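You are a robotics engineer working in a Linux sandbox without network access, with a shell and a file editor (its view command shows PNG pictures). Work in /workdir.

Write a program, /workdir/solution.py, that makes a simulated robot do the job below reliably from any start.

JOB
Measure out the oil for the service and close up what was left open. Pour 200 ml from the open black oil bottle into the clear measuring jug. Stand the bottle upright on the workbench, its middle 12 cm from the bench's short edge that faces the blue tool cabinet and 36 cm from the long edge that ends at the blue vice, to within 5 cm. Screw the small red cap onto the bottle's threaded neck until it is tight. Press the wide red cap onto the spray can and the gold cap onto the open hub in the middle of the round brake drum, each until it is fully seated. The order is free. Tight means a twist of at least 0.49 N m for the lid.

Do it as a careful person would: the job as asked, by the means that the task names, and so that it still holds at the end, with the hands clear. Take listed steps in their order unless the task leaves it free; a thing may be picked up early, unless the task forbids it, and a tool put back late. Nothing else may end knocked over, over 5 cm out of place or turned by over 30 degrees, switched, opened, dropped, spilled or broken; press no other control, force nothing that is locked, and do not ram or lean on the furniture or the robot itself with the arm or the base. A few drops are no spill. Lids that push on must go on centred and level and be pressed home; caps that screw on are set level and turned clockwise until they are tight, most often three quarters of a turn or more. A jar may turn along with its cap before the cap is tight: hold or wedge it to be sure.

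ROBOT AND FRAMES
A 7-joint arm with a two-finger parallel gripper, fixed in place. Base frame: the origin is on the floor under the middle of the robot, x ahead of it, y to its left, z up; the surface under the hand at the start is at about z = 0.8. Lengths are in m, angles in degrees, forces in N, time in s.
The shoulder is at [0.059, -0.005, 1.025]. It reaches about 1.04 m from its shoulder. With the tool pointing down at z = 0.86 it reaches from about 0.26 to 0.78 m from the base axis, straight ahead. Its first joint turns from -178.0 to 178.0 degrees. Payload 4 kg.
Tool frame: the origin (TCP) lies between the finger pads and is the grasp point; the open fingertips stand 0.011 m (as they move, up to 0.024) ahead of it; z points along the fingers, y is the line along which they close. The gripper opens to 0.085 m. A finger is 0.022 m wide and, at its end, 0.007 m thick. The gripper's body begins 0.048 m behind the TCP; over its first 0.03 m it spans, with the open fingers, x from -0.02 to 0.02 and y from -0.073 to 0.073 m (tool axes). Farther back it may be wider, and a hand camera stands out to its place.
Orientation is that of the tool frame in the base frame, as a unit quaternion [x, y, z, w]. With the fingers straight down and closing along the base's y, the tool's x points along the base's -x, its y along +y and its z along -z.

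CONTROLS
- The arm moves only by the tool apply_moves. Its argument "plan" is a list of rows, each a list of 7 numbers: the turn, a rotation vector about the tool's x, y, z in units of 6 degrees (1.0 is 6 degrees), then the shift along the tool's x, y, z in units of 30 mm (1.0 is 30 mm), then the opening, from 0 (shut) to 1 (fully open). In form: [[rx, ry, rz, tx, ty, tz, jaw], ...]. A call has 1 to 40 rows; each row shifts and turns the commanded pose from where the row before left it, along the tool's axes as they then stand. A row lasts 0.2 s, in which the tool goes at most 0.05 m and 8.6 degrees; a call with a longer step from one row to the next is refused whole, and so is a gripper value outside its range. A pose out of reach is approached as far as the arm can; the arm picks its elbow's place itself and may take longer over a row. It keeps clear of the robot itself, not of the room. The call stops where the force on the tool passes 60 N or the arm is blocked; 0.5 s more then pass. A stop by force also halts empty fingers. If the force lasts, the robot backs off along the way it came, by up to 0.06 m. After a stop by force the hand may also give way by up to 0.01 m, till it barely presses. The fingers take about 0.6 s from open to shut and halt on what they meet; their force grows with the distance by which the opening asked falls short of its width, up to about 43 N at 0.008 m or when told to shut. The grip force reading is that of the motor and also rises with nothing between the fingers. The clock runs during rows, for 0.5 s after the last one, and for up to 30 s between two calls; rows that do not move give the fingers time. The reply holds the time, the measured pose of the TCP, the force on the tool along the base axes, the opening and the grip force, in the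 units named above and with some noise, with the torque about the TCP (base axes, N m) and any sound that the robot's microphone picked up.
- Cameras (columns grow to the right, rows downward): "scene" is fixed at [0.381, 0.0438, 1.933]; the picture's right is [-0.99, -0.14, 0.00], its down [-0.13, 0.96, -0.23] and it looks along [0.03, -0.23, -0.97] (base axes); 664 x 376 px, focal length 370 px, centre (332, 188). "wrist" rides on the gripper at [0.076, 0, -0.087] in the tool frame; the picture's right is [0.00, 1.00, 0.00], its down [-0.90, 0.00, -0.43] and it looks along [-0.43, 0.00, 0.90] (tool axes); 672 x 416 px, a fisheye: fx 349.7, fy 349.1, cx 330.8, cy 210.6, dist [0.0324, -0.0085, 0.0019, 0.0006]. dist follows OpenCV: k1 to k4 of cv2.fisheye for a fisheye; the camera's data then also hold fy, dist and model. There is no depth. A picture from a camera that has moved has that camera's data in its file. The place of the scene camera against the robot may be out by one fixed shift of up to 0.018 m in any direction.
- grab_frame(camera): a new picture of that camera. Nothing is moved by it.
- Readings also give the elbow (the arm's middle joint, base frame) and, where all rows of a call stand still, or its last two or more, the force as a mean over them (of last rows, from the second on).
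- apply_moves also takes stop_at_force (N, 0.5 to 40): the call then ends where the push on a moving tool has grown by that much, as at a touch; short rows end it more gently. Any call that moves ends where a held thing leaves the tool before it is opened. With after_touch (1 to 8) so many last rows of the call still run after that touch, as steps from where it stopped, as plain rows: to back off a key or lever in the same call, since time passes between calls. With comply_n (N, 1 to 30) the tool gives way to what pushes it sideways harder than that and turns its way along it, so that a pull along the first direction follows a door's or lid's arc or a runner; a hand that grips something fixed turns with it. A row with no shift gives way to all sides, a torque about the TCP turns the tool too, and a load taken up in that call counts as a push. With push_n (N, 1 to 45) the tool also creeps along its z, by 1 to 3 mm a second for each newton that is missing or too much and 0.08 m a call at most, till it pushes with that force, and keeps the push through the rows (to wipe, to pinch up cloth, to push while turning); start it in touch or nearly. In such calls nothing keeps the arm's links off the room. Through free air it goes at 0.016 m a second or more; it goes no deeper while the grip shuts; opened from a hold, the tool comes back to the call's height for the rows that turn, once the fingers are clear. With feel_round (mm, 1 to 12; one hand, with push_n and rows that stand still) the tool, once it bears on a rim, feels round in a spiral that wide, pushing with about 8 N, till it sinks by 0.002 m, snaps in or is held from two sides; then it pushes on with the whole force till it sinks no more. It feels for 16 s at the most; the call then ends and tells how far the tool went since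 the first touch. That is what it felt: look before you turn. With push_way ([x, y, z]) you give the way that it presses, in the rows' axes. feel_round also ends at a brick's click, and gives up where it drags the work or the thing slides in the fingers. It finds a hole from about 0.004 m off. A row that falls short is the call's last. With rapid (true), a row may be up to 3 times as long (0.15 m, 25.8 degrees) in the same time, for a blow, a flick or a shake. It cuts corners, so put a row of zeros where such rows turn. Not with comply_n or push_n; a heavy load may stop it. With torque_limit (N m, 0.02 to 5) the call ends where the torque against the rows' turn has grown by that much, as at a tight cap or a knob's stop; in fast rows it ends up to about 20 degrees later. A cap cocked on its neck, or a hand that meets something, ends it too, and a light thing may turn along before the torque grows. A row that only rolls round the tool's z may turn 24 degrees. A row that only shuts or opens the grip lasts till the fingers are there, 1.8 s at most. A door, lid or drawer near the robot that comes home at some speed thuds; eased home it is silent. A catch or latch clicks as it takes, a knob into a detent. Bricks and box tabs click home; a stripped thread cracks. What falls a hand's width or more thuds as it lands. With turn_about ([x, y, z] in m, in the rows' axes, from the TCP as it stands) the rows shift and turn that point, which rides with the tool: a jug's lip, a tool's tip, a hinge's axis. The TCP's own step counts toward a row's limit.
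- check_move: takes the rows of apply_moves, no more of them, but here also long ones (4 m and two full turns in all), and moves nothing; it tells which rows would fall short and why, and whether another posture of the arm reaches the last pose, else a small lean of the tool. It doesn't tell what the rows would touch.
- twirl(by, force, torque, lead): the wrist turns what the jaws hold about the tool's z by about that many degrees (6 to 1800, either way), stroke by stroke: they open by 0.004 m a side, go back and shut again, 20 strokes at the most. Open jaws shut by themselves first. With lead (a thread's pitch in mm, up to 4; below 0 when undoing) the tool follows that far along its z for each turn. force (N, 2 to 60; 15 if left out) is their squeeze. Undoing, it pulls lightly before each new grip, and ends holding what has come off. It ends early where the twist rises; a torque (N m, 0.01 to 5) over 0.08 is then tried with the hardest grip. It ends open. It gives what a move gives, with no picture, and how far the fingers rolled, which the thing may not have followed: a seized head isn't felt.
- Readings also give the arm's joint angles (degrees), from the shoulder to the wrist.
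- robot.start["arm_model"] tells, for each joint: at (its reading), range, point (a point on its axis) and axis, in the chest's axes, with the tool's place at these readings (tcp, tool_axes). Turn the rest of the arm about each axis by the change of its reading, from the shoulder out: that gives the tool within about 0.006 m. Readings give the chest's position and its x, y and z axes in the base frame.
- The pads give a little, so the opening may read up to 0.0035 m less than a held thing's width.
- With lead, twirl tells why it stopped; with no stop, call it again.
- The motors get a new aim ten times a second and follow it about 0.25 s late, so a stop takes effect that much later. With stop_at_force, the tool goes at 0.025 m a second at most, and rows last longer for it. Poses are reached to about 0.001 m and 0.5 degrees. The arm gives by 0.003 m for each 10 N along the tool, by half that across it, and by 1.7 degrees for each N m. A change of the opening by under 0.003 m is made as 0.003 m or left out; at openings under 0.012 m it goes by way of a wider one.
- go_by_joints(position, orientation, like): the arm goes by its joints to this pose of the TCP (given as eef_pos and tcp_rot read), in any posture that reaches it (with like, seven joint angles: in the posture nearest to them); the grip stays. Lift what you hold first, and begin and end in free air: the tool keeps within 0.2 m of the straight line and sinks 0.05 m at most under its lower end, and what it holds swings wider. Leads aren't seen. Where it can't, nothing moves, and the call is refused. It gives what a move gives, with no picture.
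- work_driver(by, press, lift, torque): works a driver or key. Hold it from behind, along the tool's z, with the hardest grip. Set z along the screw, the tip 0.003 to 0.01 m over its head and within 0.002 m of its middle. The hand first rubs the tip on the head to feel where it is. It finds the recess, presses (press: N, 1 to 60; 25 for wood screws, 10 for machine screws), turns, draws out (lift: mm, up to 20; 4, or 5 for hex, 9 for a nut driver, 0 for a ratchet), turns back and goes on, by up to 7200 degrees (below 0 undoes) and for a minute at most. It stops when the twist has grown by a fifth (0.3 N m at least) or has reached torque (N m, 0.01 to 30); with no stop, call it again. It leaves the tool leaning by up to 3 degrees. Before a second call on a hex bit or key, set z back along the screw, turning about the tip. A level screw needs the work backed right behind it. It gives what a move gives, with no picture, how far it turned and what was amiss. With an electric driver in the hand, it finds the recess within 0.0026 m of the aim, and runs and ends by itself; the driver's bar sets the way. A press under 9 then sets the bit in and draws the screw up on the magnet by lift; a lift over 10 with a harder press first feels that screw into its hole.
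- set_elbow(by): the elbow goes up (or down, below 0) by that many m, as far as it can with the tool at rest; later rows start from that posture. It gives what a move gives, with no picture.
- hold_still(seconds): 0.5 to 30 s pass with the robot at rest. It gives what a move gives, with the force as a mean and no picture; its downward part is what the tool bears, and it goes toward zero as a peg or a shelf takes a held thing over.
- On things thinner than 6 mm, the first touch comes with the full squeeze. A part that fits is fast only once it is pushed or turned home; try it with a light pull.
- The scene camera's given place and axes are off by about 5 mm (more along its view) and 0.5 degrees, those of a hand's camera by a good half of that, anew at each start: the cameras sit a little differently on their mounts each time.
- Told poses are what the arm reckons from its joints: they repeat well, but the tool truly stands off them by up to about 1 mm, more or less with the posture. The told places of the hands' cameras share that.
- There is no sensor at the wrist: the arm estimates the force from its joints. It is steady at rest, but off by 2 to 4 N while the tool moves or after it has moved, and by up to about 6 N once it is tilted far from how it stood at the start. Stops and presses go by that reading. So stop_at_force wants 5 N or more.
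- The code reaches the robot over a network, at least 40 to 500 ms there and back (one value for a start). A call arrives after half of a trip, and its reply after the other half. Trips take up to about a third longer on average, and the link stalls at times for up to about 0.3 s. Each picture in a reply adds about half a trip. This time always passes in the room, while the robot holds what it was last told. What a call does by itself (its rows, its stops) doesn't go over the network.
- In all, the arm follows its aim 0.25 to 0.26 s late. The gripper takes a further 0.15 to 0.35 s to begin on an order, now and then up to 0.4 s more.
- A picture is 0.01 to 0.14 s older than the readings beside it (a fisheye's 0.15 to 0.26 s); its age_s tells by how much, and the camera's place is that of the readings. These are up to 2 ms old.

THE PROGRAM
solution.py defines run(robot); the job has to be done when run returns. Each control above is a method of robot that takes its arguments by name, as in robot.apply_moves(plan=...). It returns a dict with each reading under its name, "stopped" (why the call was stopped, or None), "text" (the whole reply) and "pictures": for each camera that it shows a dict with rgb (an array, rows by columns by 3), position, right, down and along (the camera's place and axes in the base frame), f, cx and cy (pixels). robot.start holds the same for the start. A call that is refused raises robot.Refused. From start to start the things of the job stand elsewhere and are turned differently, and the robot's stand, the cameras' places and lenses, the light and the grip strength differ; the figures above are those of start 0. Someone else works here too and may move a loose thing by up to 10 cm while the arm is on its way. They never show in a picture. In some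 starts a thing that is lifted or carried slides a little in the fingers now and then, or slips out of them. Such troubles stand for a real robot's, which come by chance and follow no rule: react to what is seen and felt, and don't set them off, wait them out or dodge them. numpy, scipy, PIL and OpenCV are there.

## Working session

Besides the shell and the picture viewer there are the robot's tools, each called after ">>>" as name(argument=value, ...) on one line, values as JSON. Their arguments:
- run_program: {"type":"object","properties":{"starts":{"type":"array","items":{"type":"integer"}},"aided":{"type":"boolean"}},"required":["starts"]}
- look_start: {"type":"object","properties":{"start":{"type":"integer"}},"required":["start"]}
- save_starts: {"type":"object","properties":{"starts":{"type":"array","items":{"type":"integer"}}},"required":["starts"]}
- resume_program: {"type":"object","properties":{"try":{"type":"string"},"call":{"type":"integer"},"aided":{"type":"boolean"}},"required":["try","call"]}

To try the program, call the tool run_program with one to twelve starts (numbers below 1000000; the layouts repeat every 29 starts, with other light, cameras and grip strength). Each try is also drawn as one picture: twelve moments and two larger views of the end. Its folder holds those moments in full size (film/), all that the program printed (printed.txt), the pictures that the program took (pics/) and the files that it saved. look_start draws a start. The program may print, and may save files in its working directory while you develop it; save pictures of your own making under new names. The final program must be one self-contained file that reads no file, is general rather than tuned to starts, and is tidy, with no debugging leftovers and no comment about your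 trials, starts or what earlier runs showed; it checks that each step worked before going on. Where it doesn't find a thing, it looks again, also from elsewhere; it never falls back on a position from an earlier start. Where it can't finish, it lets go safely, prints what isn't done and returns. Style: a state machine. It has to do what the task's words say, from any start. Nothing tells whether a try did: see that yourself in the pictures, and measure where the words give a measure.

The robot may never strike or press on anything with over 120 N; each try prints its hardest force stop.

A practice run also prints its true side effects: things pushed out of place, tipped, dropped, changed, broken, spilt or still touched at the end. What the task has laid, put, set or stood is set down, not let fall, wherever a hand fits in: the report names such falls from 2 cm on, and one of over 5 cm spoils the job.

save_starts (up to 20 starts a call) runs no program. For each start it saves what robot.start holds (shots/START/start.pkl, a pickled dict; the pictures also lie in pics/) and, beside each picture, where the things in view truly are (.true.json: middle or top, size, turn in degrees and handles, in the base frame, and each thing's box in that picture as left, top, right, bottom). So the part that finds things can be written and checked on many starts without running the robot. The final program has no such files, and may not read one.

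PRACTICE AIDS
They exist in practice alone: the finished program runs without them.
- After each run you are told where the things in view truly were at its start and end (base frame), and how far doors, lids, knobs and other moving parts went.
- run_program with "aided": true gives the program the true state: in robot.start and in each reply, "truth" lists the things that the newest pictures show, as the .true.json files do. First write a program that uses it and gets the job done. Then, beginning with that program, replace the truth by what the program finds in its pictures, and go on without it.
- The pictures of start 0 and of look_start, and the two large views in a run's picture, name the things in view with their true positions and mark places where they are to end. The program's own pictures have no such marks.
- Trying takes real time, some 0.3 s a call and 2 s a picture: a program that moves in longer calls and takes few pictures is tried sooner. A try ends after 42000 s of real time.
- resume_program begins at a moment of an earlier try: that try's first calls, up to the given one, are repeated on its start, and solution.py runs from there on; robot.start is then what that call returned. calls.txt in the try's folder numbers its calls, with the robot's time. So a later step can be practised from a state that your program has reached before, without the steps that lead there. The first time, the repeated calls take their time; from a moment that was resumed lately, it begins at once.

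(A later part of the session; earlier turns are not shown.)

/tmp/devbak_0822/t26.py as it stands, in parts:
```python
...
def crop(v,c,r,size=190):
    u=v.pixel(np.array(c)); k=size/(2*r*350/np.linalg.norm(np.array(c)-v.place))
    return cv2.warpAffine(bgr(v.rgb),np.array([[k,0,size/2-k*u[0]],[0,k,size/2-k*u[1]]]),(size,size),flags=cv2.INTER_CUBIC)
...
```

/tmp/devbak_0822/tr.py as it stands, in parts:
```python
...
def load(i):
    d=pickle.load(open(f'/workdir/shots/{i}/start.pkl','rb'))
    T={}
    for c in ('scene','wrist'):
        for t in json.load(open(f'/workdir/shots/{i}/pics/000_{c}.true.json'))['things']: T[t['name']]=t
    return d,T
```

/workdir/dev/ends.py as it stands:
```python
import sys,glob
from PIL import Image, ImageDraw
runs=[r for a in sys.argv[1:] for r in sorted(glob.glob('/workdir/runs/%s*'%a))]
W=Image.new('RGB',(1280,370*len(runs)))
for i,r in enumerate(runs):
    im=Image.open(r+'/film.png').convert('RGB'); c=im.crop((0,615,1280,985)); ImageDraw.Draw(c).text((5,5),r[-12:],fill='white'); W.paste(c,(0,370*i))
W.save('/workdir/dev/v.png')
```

View /workdir/dev/v.png

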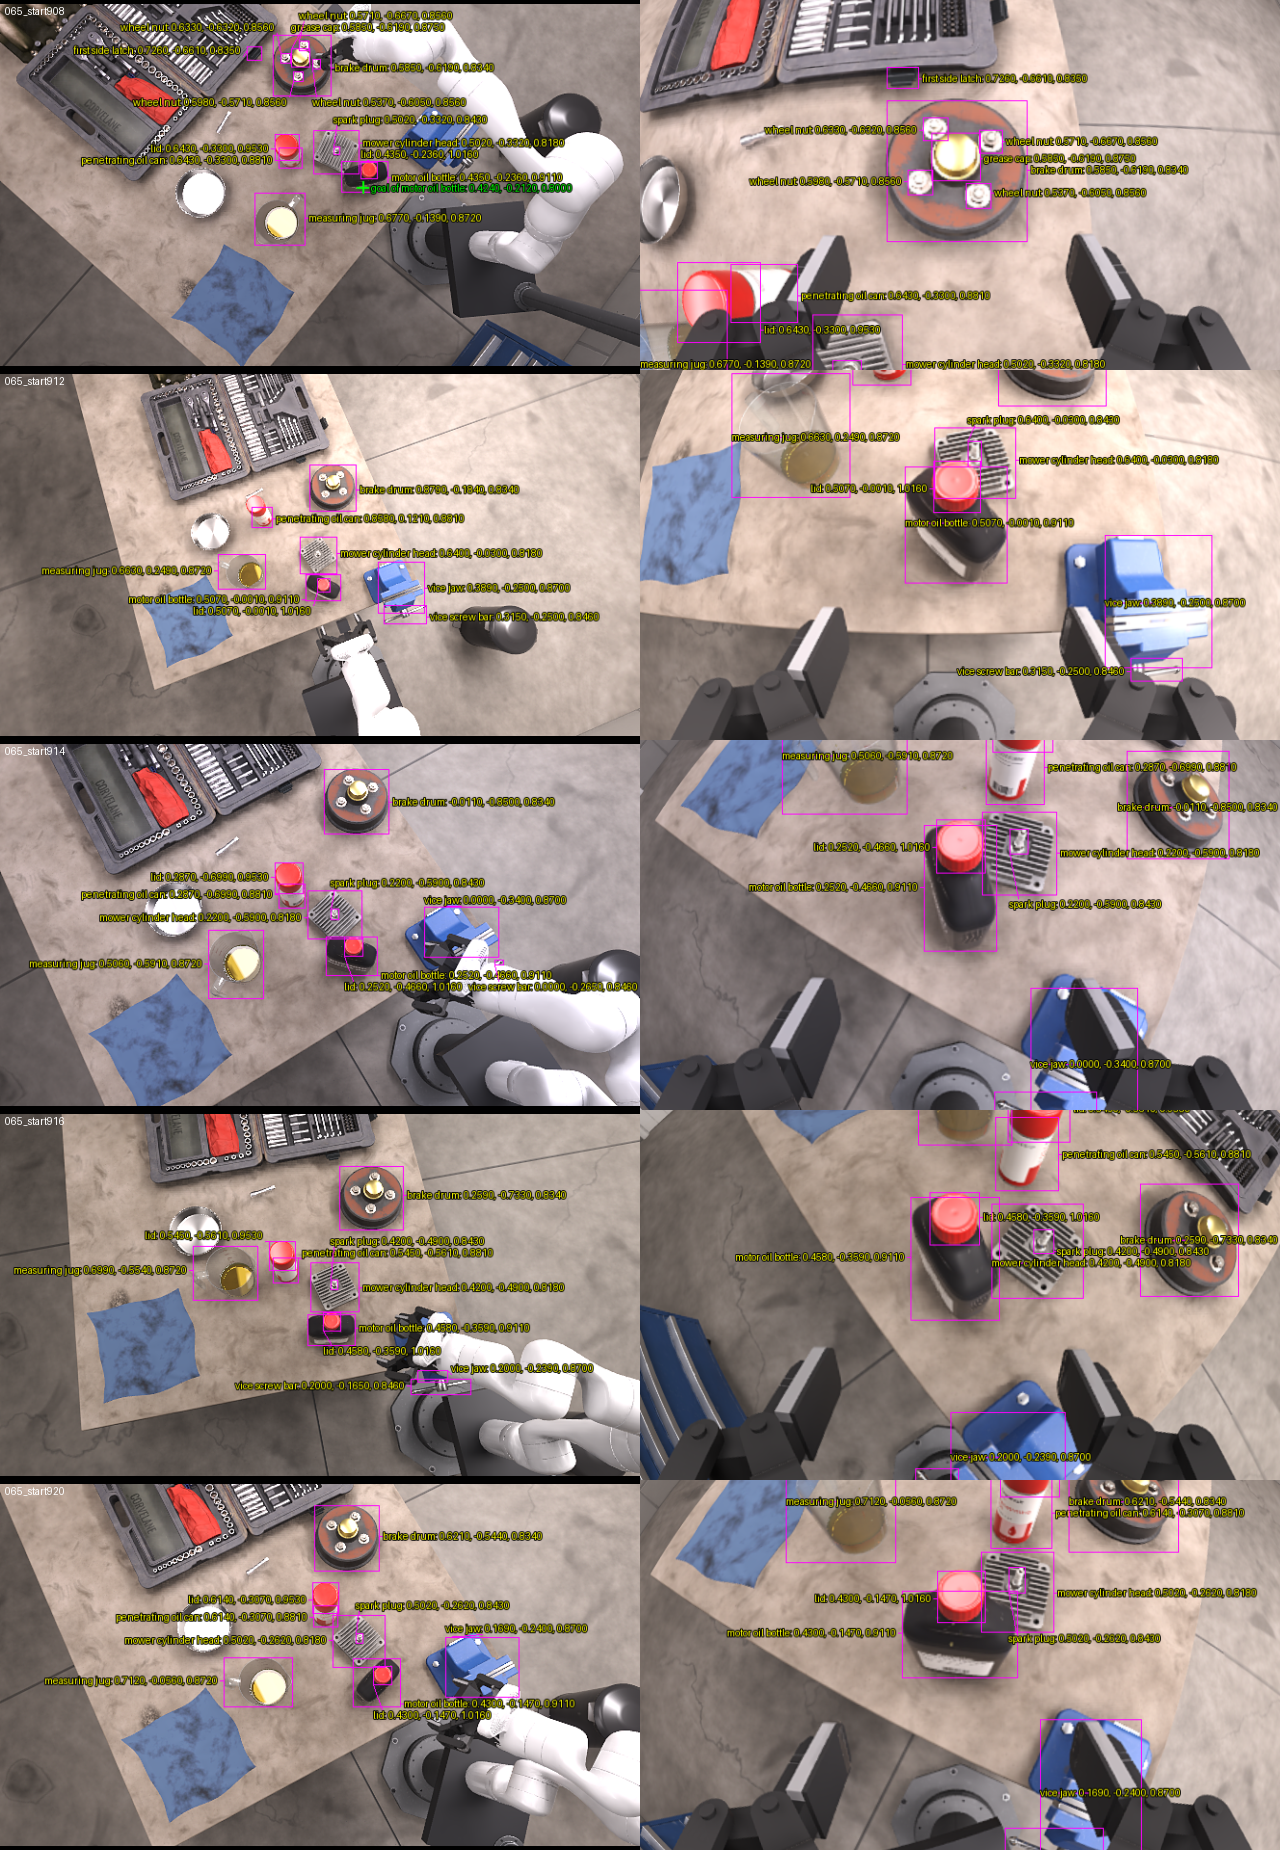

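>>> run_program(starts=[946,951,954,955,929,931], aided=false)

```text
start 946: the program ran to its end; ended at 560 s after 284 calls; force stops 0; side effects: none; picture: runs/069_start946/film.png
truly, at the start (base frame, m): motor oil bottle middle [0.303, 0.14, 0.911], turned 86.0 degrees; measuring jug middle [0.515, 0.092, 0.872], turned 83.0 degrees; workbench top top [0.6, 0.08, 0.8], turned 180.0 degrees; penetrating oil can middle [0.79, 0.079, 0.881], turned 30.0 degrees; brake drum middle [0.749, -0.262, 0.834], turned -111.0 degrees; spark plug middle [0.54, -0.13, 0.843], turned -166.0 degrees; mower cylinder head middle [0.54, -0.13, 0.818], turned -166.0 degrees; lid middle [0.48, -0.24, 0.811], turned 180.0 degrees; vice jaw middle [0.289, -0.35, 0.87], slid to -0.0 (shut 0.0, open 0.08)
truly, at the end (base frame, m): motor oil bottle middle [0.403, -0.1, 0.911], turned -105.0 degrees; measuring jug middle [0.515, 0.092, 0.872], turned 83.0 degrees; workbench top top [0.6, 0.08, 0.8], turned 180.0 degrees; penetrating oil can middle [0.79, 0.079, 0.881], turned 30.0 degrees; brake drum middle [0.749, -0.262, 0.834], turned -111.0 degrees; lid middle [0.403, -0.1, 1.016], turned -36.0 degrees; spark plug middle [0.54, -0.13, 0.843], turned -166.0 degrees; mower cylinder head middle [0.54, -0.13, 0.818], turned -166.0 degrees; vice jaw middle [0.289, -0.35, 0.87], slid to 0.0 (shut 0.0, open 0.08)
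truly, parts that move: vice jaw slides from 0 (shut) to 80 (open) mm: -0 at the start, -0 to -0 on the way, 0 at the end; vice screw bar turns from 0 (shut) to 200 (open) degrees: -0 at the start, -0 to -0 on the way, 0 at the end; first side latch turns from 0 (shut) to 80 (open) degrees: 55 at the start, 55 to 55 on the way, 55 at the end
The jug holds 184 ml, as seen.
The jug holds 202 ml, as seen.

start 951: the program ran to its end; ended at 700 s after 375 calls; force stops 0; side effects: none; picture: runs/069_start951/film.png
truly, at the start (base frame, m): motor oil bottle middle [0.374, 0.316, 0.911], turned 173.0 degrees; measuring jug middle [0.408, 0.463, 0.872], turned 75.0 degrees; workbench top top [0.65, 0.43, 0.8], turned 180.0 degrees; penetrating oil can middle [0.63, 0.366, 0.881], turned -18.0 degrees; brake drum middle [0.807, -0.001, 0.834], turned 135.0 degrees; vice screw bar middle [0.265, 0.0, 0.846], turned to -0.0 degrees (shut 0.0, open 200.0); vice jaw middle [0.34, 0.0, 0.87], slid to -0.0 (shut 0.0, open 0.08)
truly, at the end (base frame, m): motor oil bottle middle [0.459, 0.256, 0.911], turned -94.0 degrees; measuring jug middle [0.408, 0.463, 0.872], turned 75.0 degrees; workbench top top [0.65, 0.43, 0.8], turned 180.0 degrees; penetrating oil can middle [0.63, 0.366, 0.881], turned -18.0 degrees; brake drum middle [0.807, -0.001, 0.834], turned 135.0 degrees; lid middle [0.459, 0.256, 1.016], turned 169.0 degrees; vice jaw middle [0.34, 0.0, 0.87], slid to 0.0 (shut 0.0, open 0.08); vice screw bar middle [0.265, 0.0, 0.846], turned to 0.0 degrees (shut 0.0, open 200.0); lid middle [0.63, 0.366, 0.953], turned -164.0 degrees; spark plug middle [0.59, 0.22, 0.843], turned -166.0 degrees; mower cylinder head middle [0.59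, 0.22, 0.818], turned -166.0 degrees
truly, parts that move: vice screw bar turns from 0 (shut) to 200 (open) degrees: -0 at the start, -0 to -0 on the way, 0 at the end; vice jaw slides from 0 (shut) to 80 (open) mm: -0 at the start, -0 to -0 on the way, 0 at the end; first side latch turns from 0 (shut) to 80 (open) degrees: 55 at the start, 55 to 55 on the way, 55 at the end
The jug holds 177 ml, as seen.
The jug holds 182 ml, as seen.
The jug holds 199 ml, as seen.

start 954: the program ran to its end; ended at 1077 s after 594 calls; force stops 0; side effects: none; picture: runs/069_start954/film.png
truly, at the start (base frame, m): motor oil bottle middle [0.353, 0.463, 0.911], turned 47.0 degrees; measuring jug middle [0.223, 0.559, 0.872], turned 122.0 degrees; workbench top top [0.297, 0.552, 0.8], turned -135.0 degrees; penetrating oil can middle [0.402, 0.677, 0.881], turned 57.0 degrees; brake drum middle [0.731, 0.413, 0.834], turned -117.0 degrees; spark plug middle [0.403, 0.361, 0.843], turned -121.0 degrees; lid middle [0.438, 0.241, 0.811], turned -135.0 degrees; vice jaw middle [0.382, 0.028, 0.87], slid to -0.0 (shut 0.0, open 0.08); mower cylinder head middle [0.403, 0.361, 0.818], turned -121.0 degrees; vice screw bar middle [0.329, -0.025, 0.846], turned to -0.0 degrees (shut 0.0, open 200.0)
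truly, at the end (base frame, m): motor oil bottle middle [0.289, 0.289, 0.911], turned 94.0 degrees; measuring jug middle [0.223, 0.559, 0.872], turned 122.0 degrees; workbench top top [0.297, 0.552, 0.8], turned -135.0 degrees; penetrating oil can middle [0.402, 0.677, 0.881], turned 57.0 degrees; brake drum middle [0.731, 0.413, 0.834], turned -117.0 degrees; grease cap middle [0.731, 0.413, 0.875], turned 77.0 degrees; wheel nut middle [0.683, 0.398, 0.856], turned -117.0 degrees; wheel nut middle [0.746, 0.365, 0.856], turned -117.0 degrees; wheel nut middle [0.716, 0.461, 0.856], turned -117.0 degrees; wheel nut middle [0.779, 0.428, 0.856], turned -117.0 degrees; lid middle [0.289, 0.289, 1.016], turned 164.0 degrees; spark plug middle [0.403, 0.361, 0.843], turned -121.0 degrees; mower cylinder head middle [0.403, 0.361, 0.818], turned -121.0 degrees; first side latch middle [0.732, 0.585, 0.835], turned to 55.0 degrees (shut 0.0, open 80.0); lid middle [0.402, 0.677, 0.953], turned -123.0 degrees
truly, parts that move: vice jaw slides from 0 (shut) to 80 (open) mm: -0 at the start, -0 to -0 on the way, 0 at the end; vice screw bar turns from 0 (shut) to 200 (open) degrees: -0 at the start, -0 to -0 on the way, 0 at the end; first side latch turns from 0 (shut) to 80 (open) degrees: 55 at the start, 55 to 55 on the way, 55 at the end; second front latch turns from 0 (shut) to 80 (open) degrees: 55 at the start, 55 to 55 on the way, 55 at the end
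take_cap: a move fell short: stopped in row 4: the held thing left the tool; the commanded pose is now the measured one
The jug holds 192 ml, as seen.
find_jug: the bottle has slid in the fingers
fetch_cap: a move fell short: stopped in row 4: the held thing left the tool; the commanded pose is now the measured one
The jug holds 186 ml, as seen.
The jug holds 211 ml, as seen.

start 955: the program ran to its end; ended at 624 s after 317 calls; force stops 0; side effects: none; picture: runs/069_start955/film.png
truly, at the start (base frame, m): motor oil bottle middle [0.629, 0.049, 0.911], turned 137.0 degrees; measuring jug middle [0.707, -0.109, 0.872], turned 58.0 degrees; workbench top top [0.764, -0.156, 0.8], turned 135.0 degrees; penetrating oil can middle [0.866, -0.264, 0.881], turned 47.0 degrees; brake drum middle [0.605, -0.593, 0.834], turned 65.0 degrees; vice jaw middle [0.24, -0.24, 0.87], slid to -0.0 (shut 0.0, open 0.08); vice screw bar middle [0.187, -0.187, 0.846], turned to -0.0 degrees (shut 0.0, open 200.0); lid middle [0.453, -0.297, 0.811], turned 135.0 degrees; spark plug middle [0.573, -0.262, 0.843], turned 149.0 degrees; mower cylinder head middle [0.573, -0.262, 0.818], turned 149.0 degrees
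truly, at the end (base frame, m): motor oil bottle middle [0.507, -0.15, 0.911], turned -173.0 degrees; measuring jug middle [0.707, -0.109, 0.872], turned 58.0 degrees; workbench top top [0.764, -0.156, 0.8], turned 135.0 degrees; penetrating oil can middle [0.866, -0.264, 0.881], turned 47.0 degrees; brake drum middle [0.605, -0.593, 0.834], turned 65.0 degrees; lid middle [0.507, -0.15, 1.016], turned -61.0 degrees; vice jaw middle [0.24, -0.24, 0.87], slid to 0.0 (shut 0.0, open 0.08); vice screw bar middle [0.187, -0.187, 0.846], turned to 0.0 degrees (shut 0.0, open 200.0); spark plug middle [0.573, -0.262, 0.843], turned 149.0 degrees; mower cylinder head middle [0.573, -0.262, 0.818], turned 149.0 degrees
truly, parts that move: vice jaw slides from 0 (shut) to 80 (open) mm: -0 at the start, -0 to -0 on the way, 0 at the end; vice screw bar turns from 0 (shut) to 200 (open) degrees: -0 at the start, -0 to -0 on the way, 0 at the end; first side latch turns from 0 (shut) to 80 (open) degrees: 55 at the start, 55 to 55 on the way, 55 at the end; second front latch turns from 0 (shut) to 80 (open) degrees: 55 at the start, 55 to 55 on the way, 55 at the end
The jug holds 183 ml, as seen.
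The jug holds 194 ml, as seen.

start 929: the program ran to its end; ended at 441 s after 252 calls; force stops 0; side effects: none; picture: runs/069_start929/film.png
truly, at the start (base frame, m): motor oil bottle middle [0.729, -0.28, 0.911], turned -135.0 degrees; measuring jug middle [0.708, -0.49, 0.872], turned 98.0 degrees; workbench top top [0.63, -0.55, 0.8], turned 90.0 degrees; penetrating oil can middle [0.555, -0.494, 0.881], turned -128.0 degrees; brake drum middle [0.205, -0.686, 0.834], turned -75.0 degrees; vice jaw middle [0.2, -0.239, 0.87], slid to -0.0 (shut 0.0, open 0.08); grease cap middle [0.19, -0.53, 0.815], turned 90.0 degrees; vice screw bar middle [0.2, -0.165, 0.846], turned to -0.0 degrees (shut 0.0, open 200.0); lid middle [0.31, -0.43, 0.811], turned 90.0 degrees; wheel nut middle [0.162, -0.661, 0.856], turned -75.0 degrees; wheel nut middle [0.23, -0.643, 0.856], turned -75.0 degrees
truly, at the end (base frame, m): motor oil bottle middle [0.449, -0.359, 0.911], turned 166.0 degrees; measuring jug middle [0.708, -0.49, 0.872], turned 98.0 degrees; workbench top top [0.63, -0.55, 0.8], turned 90.0 degrees; penetrating oil can middle [0.555, -0.493, 0.881], turned -128.0 degrees; brake drum middle [0.205, -0.686, 0.834], turned -75.0 degrees; lid middle [0.449, -0.359, 1.016], turned 76.0 degrees; vice jaw middle [0.2, -0.239, 0.87], slid to 0.0 (shut 0.0, open 0.08); lid middle [0.555, -0.493, 0.953], turned 108.0 degrees; vice screw bar middle [0.2, -0.165, 0.846], turned to 0.0 degrees (shut 0.0, open 200.0); spark plug middle [0.42, -0.49, 0.843], turned 104.0 degrees; mower cylinder head middle [0.42, -0.49, 0.818], turned 104.0 degrees
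truly, parts that move: vice jaw slides from 0 (shut) to 80 (open) mm: -0 at the start, -0 to -0 on the way, 0 at the end; vice screw bar turns from 0 (shut) to 200 (open) degrees: -0 at the start, -0 to -0 on the way, 0 at the end; first side latch turns from 0 (shut) to 80 (open) degrees: 55 at the start, 55 to 55 on the way, 55 at the end
The jug holds 193 ml, as seen.

start 931: the program ran to its end; ended at 676 s after 355 calls; force stops 0; side effects: none; picture: runs/069_start931/film.png
truly, at the start (base frame, m): motor oil bottle middle [0.517, 0.07, 0.911], turned -143.0 degrees; measuring jug middle [0.668, -0.129, 0.872], turned -125.0 degrees; workbench top top [0.693, -0.156, 0.8], turned 135.0 degrees; penetrating oil can middle [0.762, -0.314, 0.881], turned 103.0 degrees; brake drum middle [0.52, -0.582, 0.834], turned -13.0 degrees; vice jaw middle [0.169, -0.24, 0.87], slid to -0.0 (shut 0.0, open 0.08); lid middle [0.382, -0.297, 0.811], turned 135.0 degrees; vice screw bar middle [0.117, -0.187, 0.846], turned to -0.0 degrees (shut 0.0, open 200.0); spark plug middle [0.502, -0.262, 0.843], turned 149.0 degrees; mower cylinder head middle [0.502, -0.262, 0.818], turned 149.0 degrees
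truly, at the end (base frame, m): motor oil bottle middle [0.423, -0.147, 0.911], turned -119.0 degrees; measuring jug middle [0.668, -0.129, 0.872], turned -125.0 degrees; workbench top top [0.693, -0.156, 0.8], turned 135.0 degrees; penetrating oil can middle [0.762, -0.314, 0.881], turned 103.0 degrees; brake drum middle [0.52, -0.582, 0.834], turned -13.0 degrees; lid middle [0.423, -0.147, 1.016], turned 126.0 degrees; vice jaw middle [0.169, -0.24, 0.87], slid to 0.0 (shut 0.0, open 0.08); vice screw bar middle [0.117, -0.187, 0.846], turned to 0.0 degrees (shut 0.0, open 200.0); spark plug middle [0.503, -0.263, 0.843], turned 149.0 degrees; mower cylinder head middle [0.503, -0.263, 0.818], turned 149.0 degrees
truly, parts that move: vice jaw slides from 0 (shut) to 80 (open) mm: -0 at the start, -0 to -0 on the way, 0 at the end; vice screw bar turns from 0 (shut) to 200 (open) degrees: -0 at the start, -0 to -0 on the way, 0 at the end; first side latch turns from 0 (shut) to 80 (open) degrees: 55 at the start, 55 to 55 on the way, 55 at the end; second front latch turns from 0 (shut) to 80 (open) degrees: 55 at the start, 55 to 55 on the way, 55 at the end
The jug holds 169 ml, as seen.
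The jug holds 193 ml, as seen.
```

```bash
cd /workdir/dev; cmp ../solution.py solution_069.py && echo same; python3 ends.py 069_; for r in ../runs/0[4-6]*; do [ -f $r/printed.txt ] && grep -q "jug holds" $r/printed.txt && echo $(basename $r) seen $(grep -o "holds [0-9]*" $r/printed.txt | cut -c7- | tr '\n' ' ') metered $(grep -o "METERED [0-9.]*" $r/log.txt 2>/dev/null | cut -c9- | tr '\n' ' '); done
```

```text
same
040_start21 seen 200 metered
041_start290 seen 187 209 metered 196.6 200.6
041_start291 seen 185 204 metered 196.6 202.7
041_start293 seen 171 196 metered 196.1 197.7
041_start300 seen 164 193 metered 197.3 195.9
041_start304 seen 166 201 metered 196.9 196.9
041_start306 seen 164 195 metered 196.6 199.2
041_start309 seen 163 198 metered 197.5 197.8
041_start312 seen 178 197 metered 196.5 195.6
041_start315 seen 167 204 metered 196.8 196.6
041_start318 seen 178 192 metered 197.4 198.9
045_start582 seen 185 215 metered
045_start585 seen 178 195 metered
045_start589 seen 125 186 202 metered
045_start596 seen 187 201 metered
045_start600 seen 162 204 metered
045_start604 seen 173 194 metered
053_start290 seen 164 211 metered 197.4 196.3
053_start293 seen 174 201 metered 196.1 196.7
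061_start876 seen 182 198 metered
061_start877 seen 178 198 metered
061_start878 seen 196 metered
061_start881 seen 207 metered
061_start882 seen 184 209 metered
061_start885 seen 182 188 209 metered
065_start908 seen 188 193 metered
065_start912 seen 193 metered
065_start914 seen 184 204 metered
065_start916 seen 209 metered
065_start920 seen 180 212 metered
069_start929 seen 193 metered
069_start931 seen 169 193 metered
069_start946 seen 184 202 metered
069_start951 seen 177 182 199 metered
069_start954 seen 192 186 211 metered
069_start955 seen 183 194 metered
```

View /workdir/dev/v.png

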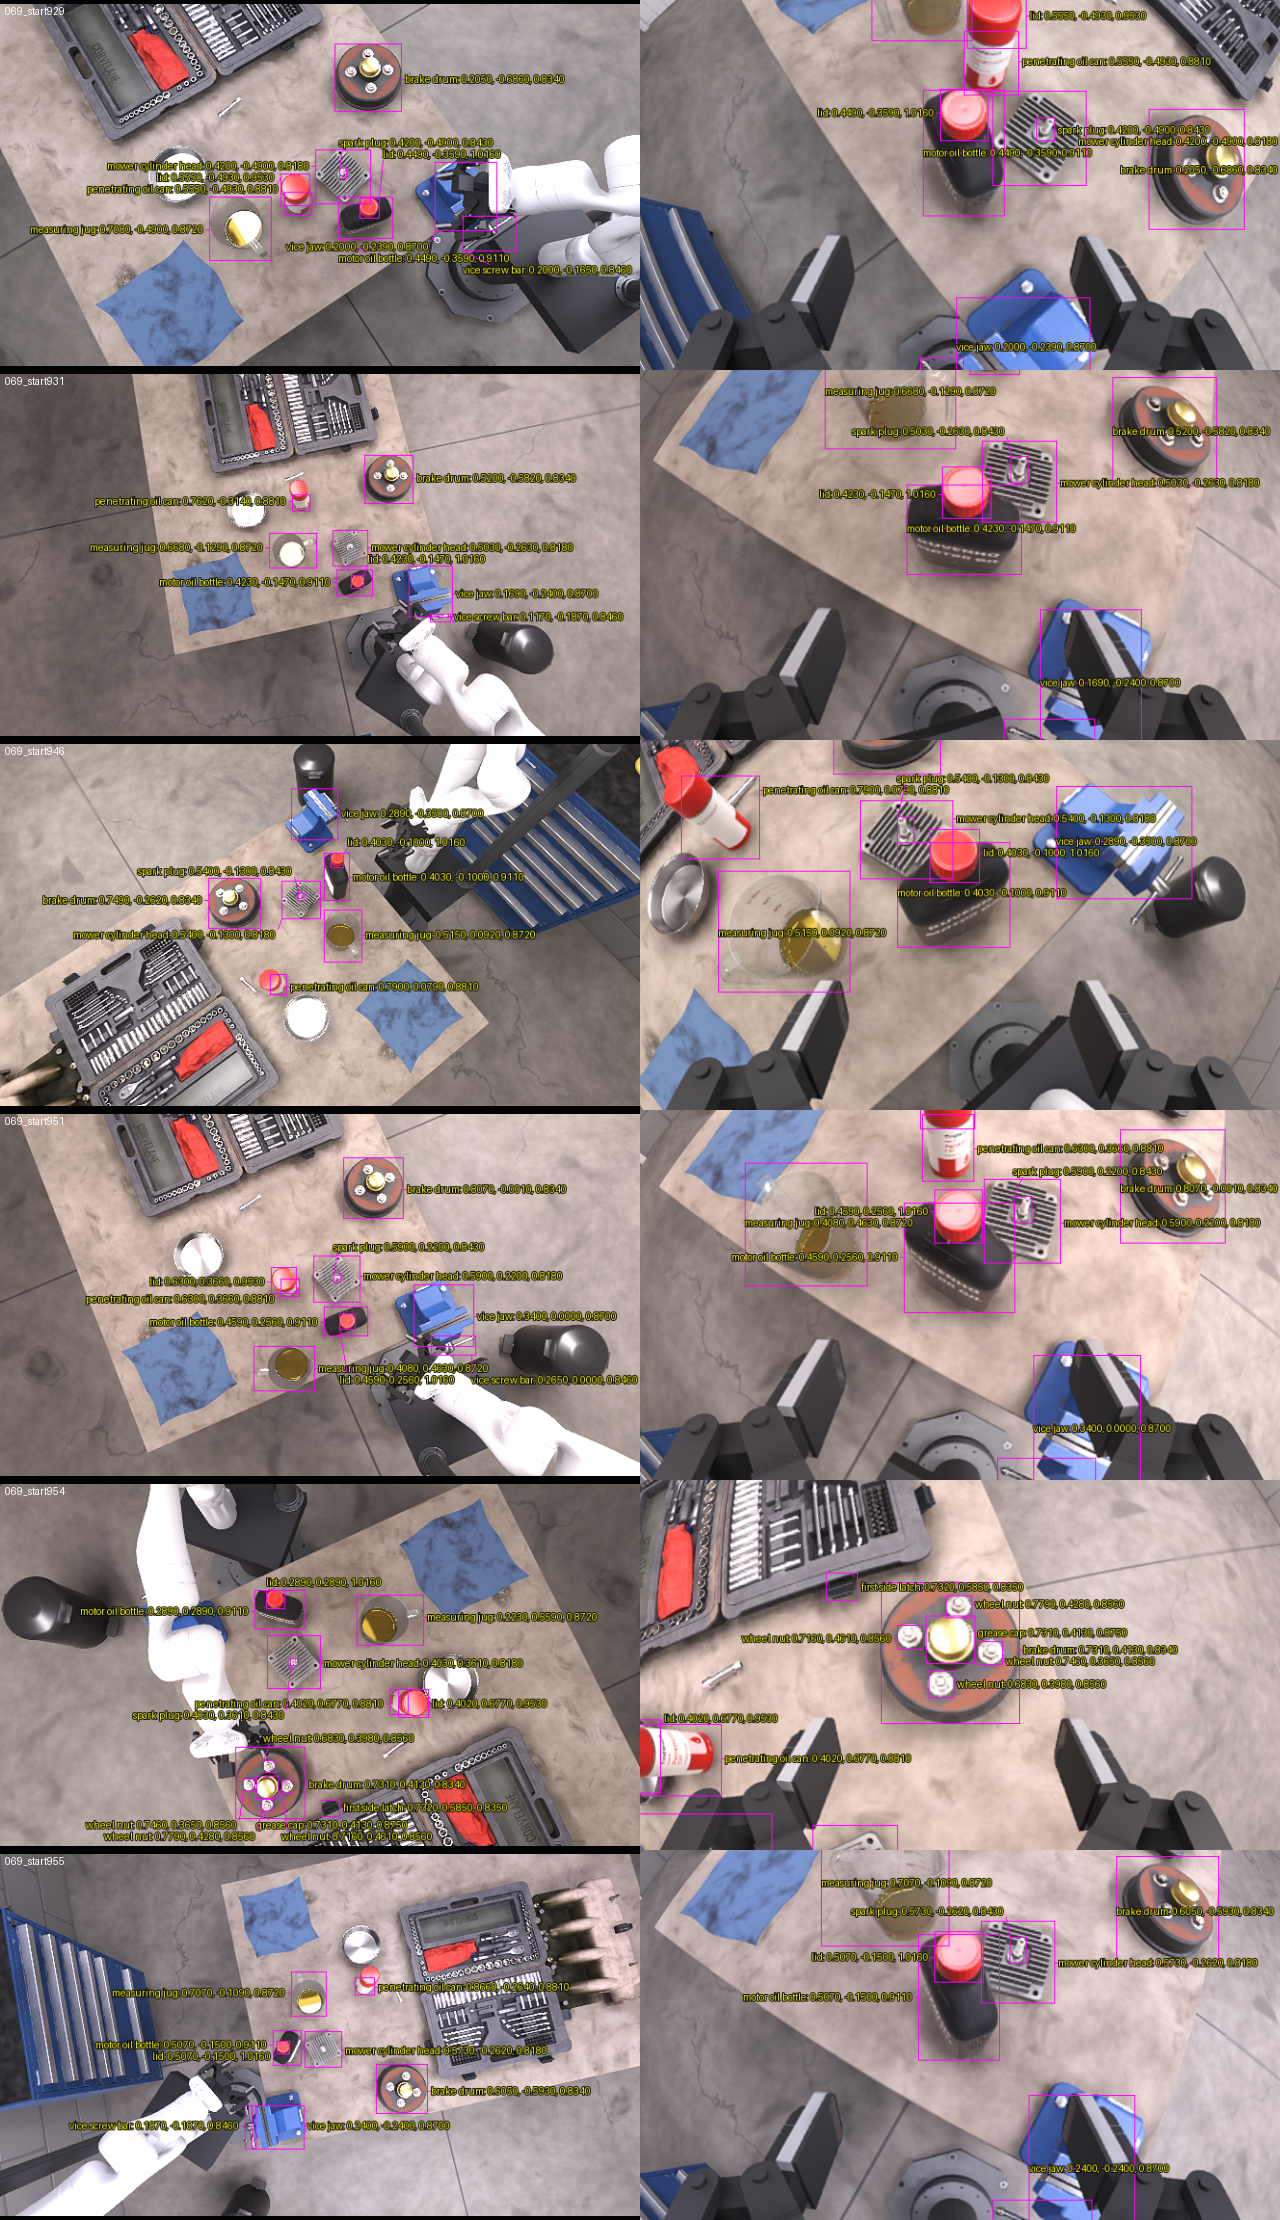

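```bash
cd /workdir/dev; cat > oilcheck.py <<'E'
import sys,glob,json,os,numpy as np
from PIL import Image, ImageDraw
# usage: oilcheck.py RUN:x,y ...   (rough jug middle); shows the last three close views of each run
W=Image.new('RGB',(3*440,330*len(sys.argv[1:])))
for i,a in enumerate(sys.argv[1:]):
    r,xy=a.split(':'); jug=np.array([*map(float,xy.split(',')),0.84]); got=[]
    for f in sorted(glob.glob('/workdir/runs/%s/pics/*_wrist.json'%r),key=lambda f:int(os.path.basename(f).split('_')[0])):
        d=json.load(open(f)); v=jug-np.array(d['position']); n=np.linalg.norm(v)
        if n<0.29 and d['position'][2]<1.04 and v@np.array(d['along'])/n>0.97: got.append((f,d,v))
    for k,(f,d,v) in enumerate(got[-3:]):
        c=np.array([d['right'],d['down'],d['along']])@v; u,w=d['cx']+d['f']*c[0]/c[2],d['cy']+d['f']*c[1]/c[2]
        im=Image.open(f[:-5]+'.png').convert('RGB').crop((int(u-132),int(w-120),int(u+132),int(w+78))).resize((440,330),Image.LANCZOS)
        ImageDraw.Draw(im).text((4,4),r[-8:]+' '+os.path.basename(f)[:3],fill='blue'); W.paste(im,(440*k,330*i))
W.save('/workdir/dev/v.png')
E
python3 oilcheck.py 069_start946:0.515,0.08 069_start951:0.405,0.45 069_start954:0.23,0.547 069_start955:0.70,-0.12 069_start929:0.71,-0.505 069_start931:0.677,-0.117; sed -n '/^def read_oil/,/^$/p' p4_find.py; grep -n "MARK\|LEVELS\|OIL" p4_find.py
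```

```text
def read_oil(view, jug):
    """The millilitres in the jug, from the amber band that the oil makes on its near wall; None if none shows."""
    heights = np.arange(-0.012, 0.065, 0.0002)
    ways = np.array([heading(azimuth_of(view.place - jug) + aside) for aside in range(-45, 46)])
    rgb = sample(view.rgb, view.pixel(jug + jug_radius(heights)[:, None, None] * ways + heights[:, None, None] * UP))
    glare = ndimage.maximum_filter1d((rgb[40:240, :, 0] > 248).mean(0), 5)
    colours = np.log(rgb[:, glare <= np.percentile(glare, 30) + 0.02] + 10)
    red, amber = (ndimage.gaussian_filter1d(np.median(colours[..., 0] - colours[..., k], 1), 4) for k in (1, 2))
    rising = int(np.argmax(np.diff(amber[:110])))
    bare, full = amber[:rising + 1].min(), amber[rising:rising + 60].max()
    falling = rising + 20 + np.flatnonzero(red[rising + 20:] < red[rising:-20] - 0.045)
    if full - bare < 0.08 or not len(falling):
        return None
    low = heights[np.flatnonzero(amber[:rising + 60] < bare + 0.2 * (full - bare))[-1]]
    camera = view.place[2] - BENCH_Z
    level = (heights[falling[0]] - low) * camera / (camera - low) + BAND_FOOT
    return jug_millilitres(level) if abs(low) < 0.008 and level > JUG_FLOOR else None
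```

View /workdir/dev/v.png

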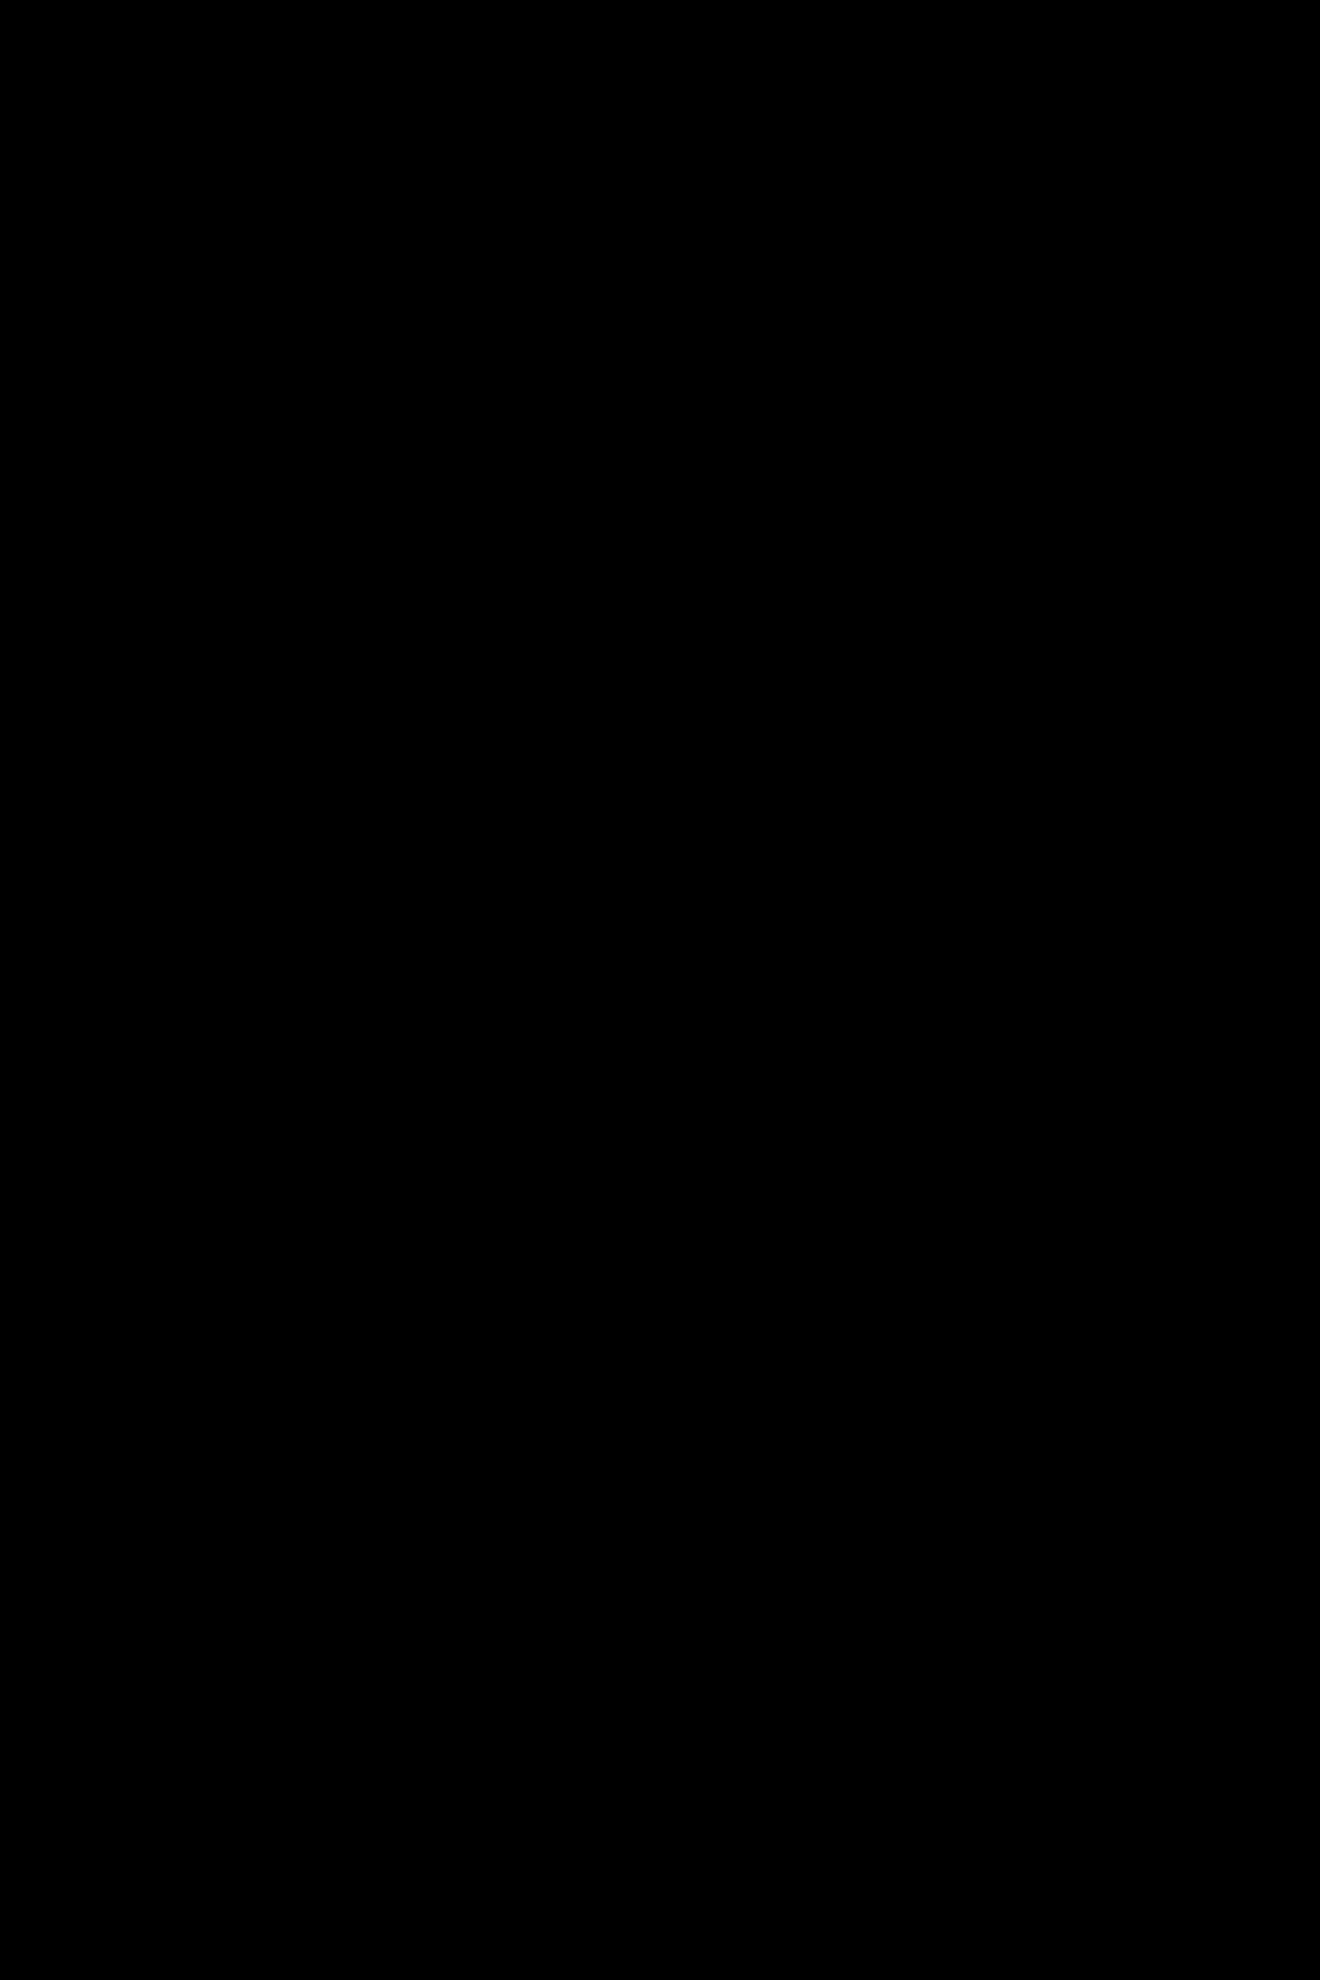

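```bash
cd /workdir/dev; sed -i "s#/n>0.97#/n>0.9 and abs(d['along'][2]+0.906)<0.02#" oilcheck.py; python3 oilcheck.py 069_start946:0.515,0.08 069_start951:0.405,0.45 069_start954:0.23,0.547 069_start955:0.70,-0.12 069_start929:0.71,-0.505 069_start931:0.677,-0.117; python3 -c "
from PIL import Image; import numpy as np; print(np.array(Image.open('v.png')).mean())"; grep -n "JUG_FLOOR\b.*=\|BAND_FOOT.*=\|def jug_" -A3 p4_find.py | head -30
```

```text
116.01250726966636
298:JUG_FLOOR, BAND_FOOT, JUG_FLARE = 0.0031, 0.0018, 0.062
299-
300-
301:def jug_radius(height):
302-    return 0.0483 + JUG_FLARE * height
303-
304-
305:def jug_millilitres(level):
306-    return 1e6 * np.pi / (3 * JUG_FLARE) * (jug_radius(level) ** 3 - jug_radius(JUG_FLOOR) ** 3)
307-
308-
```

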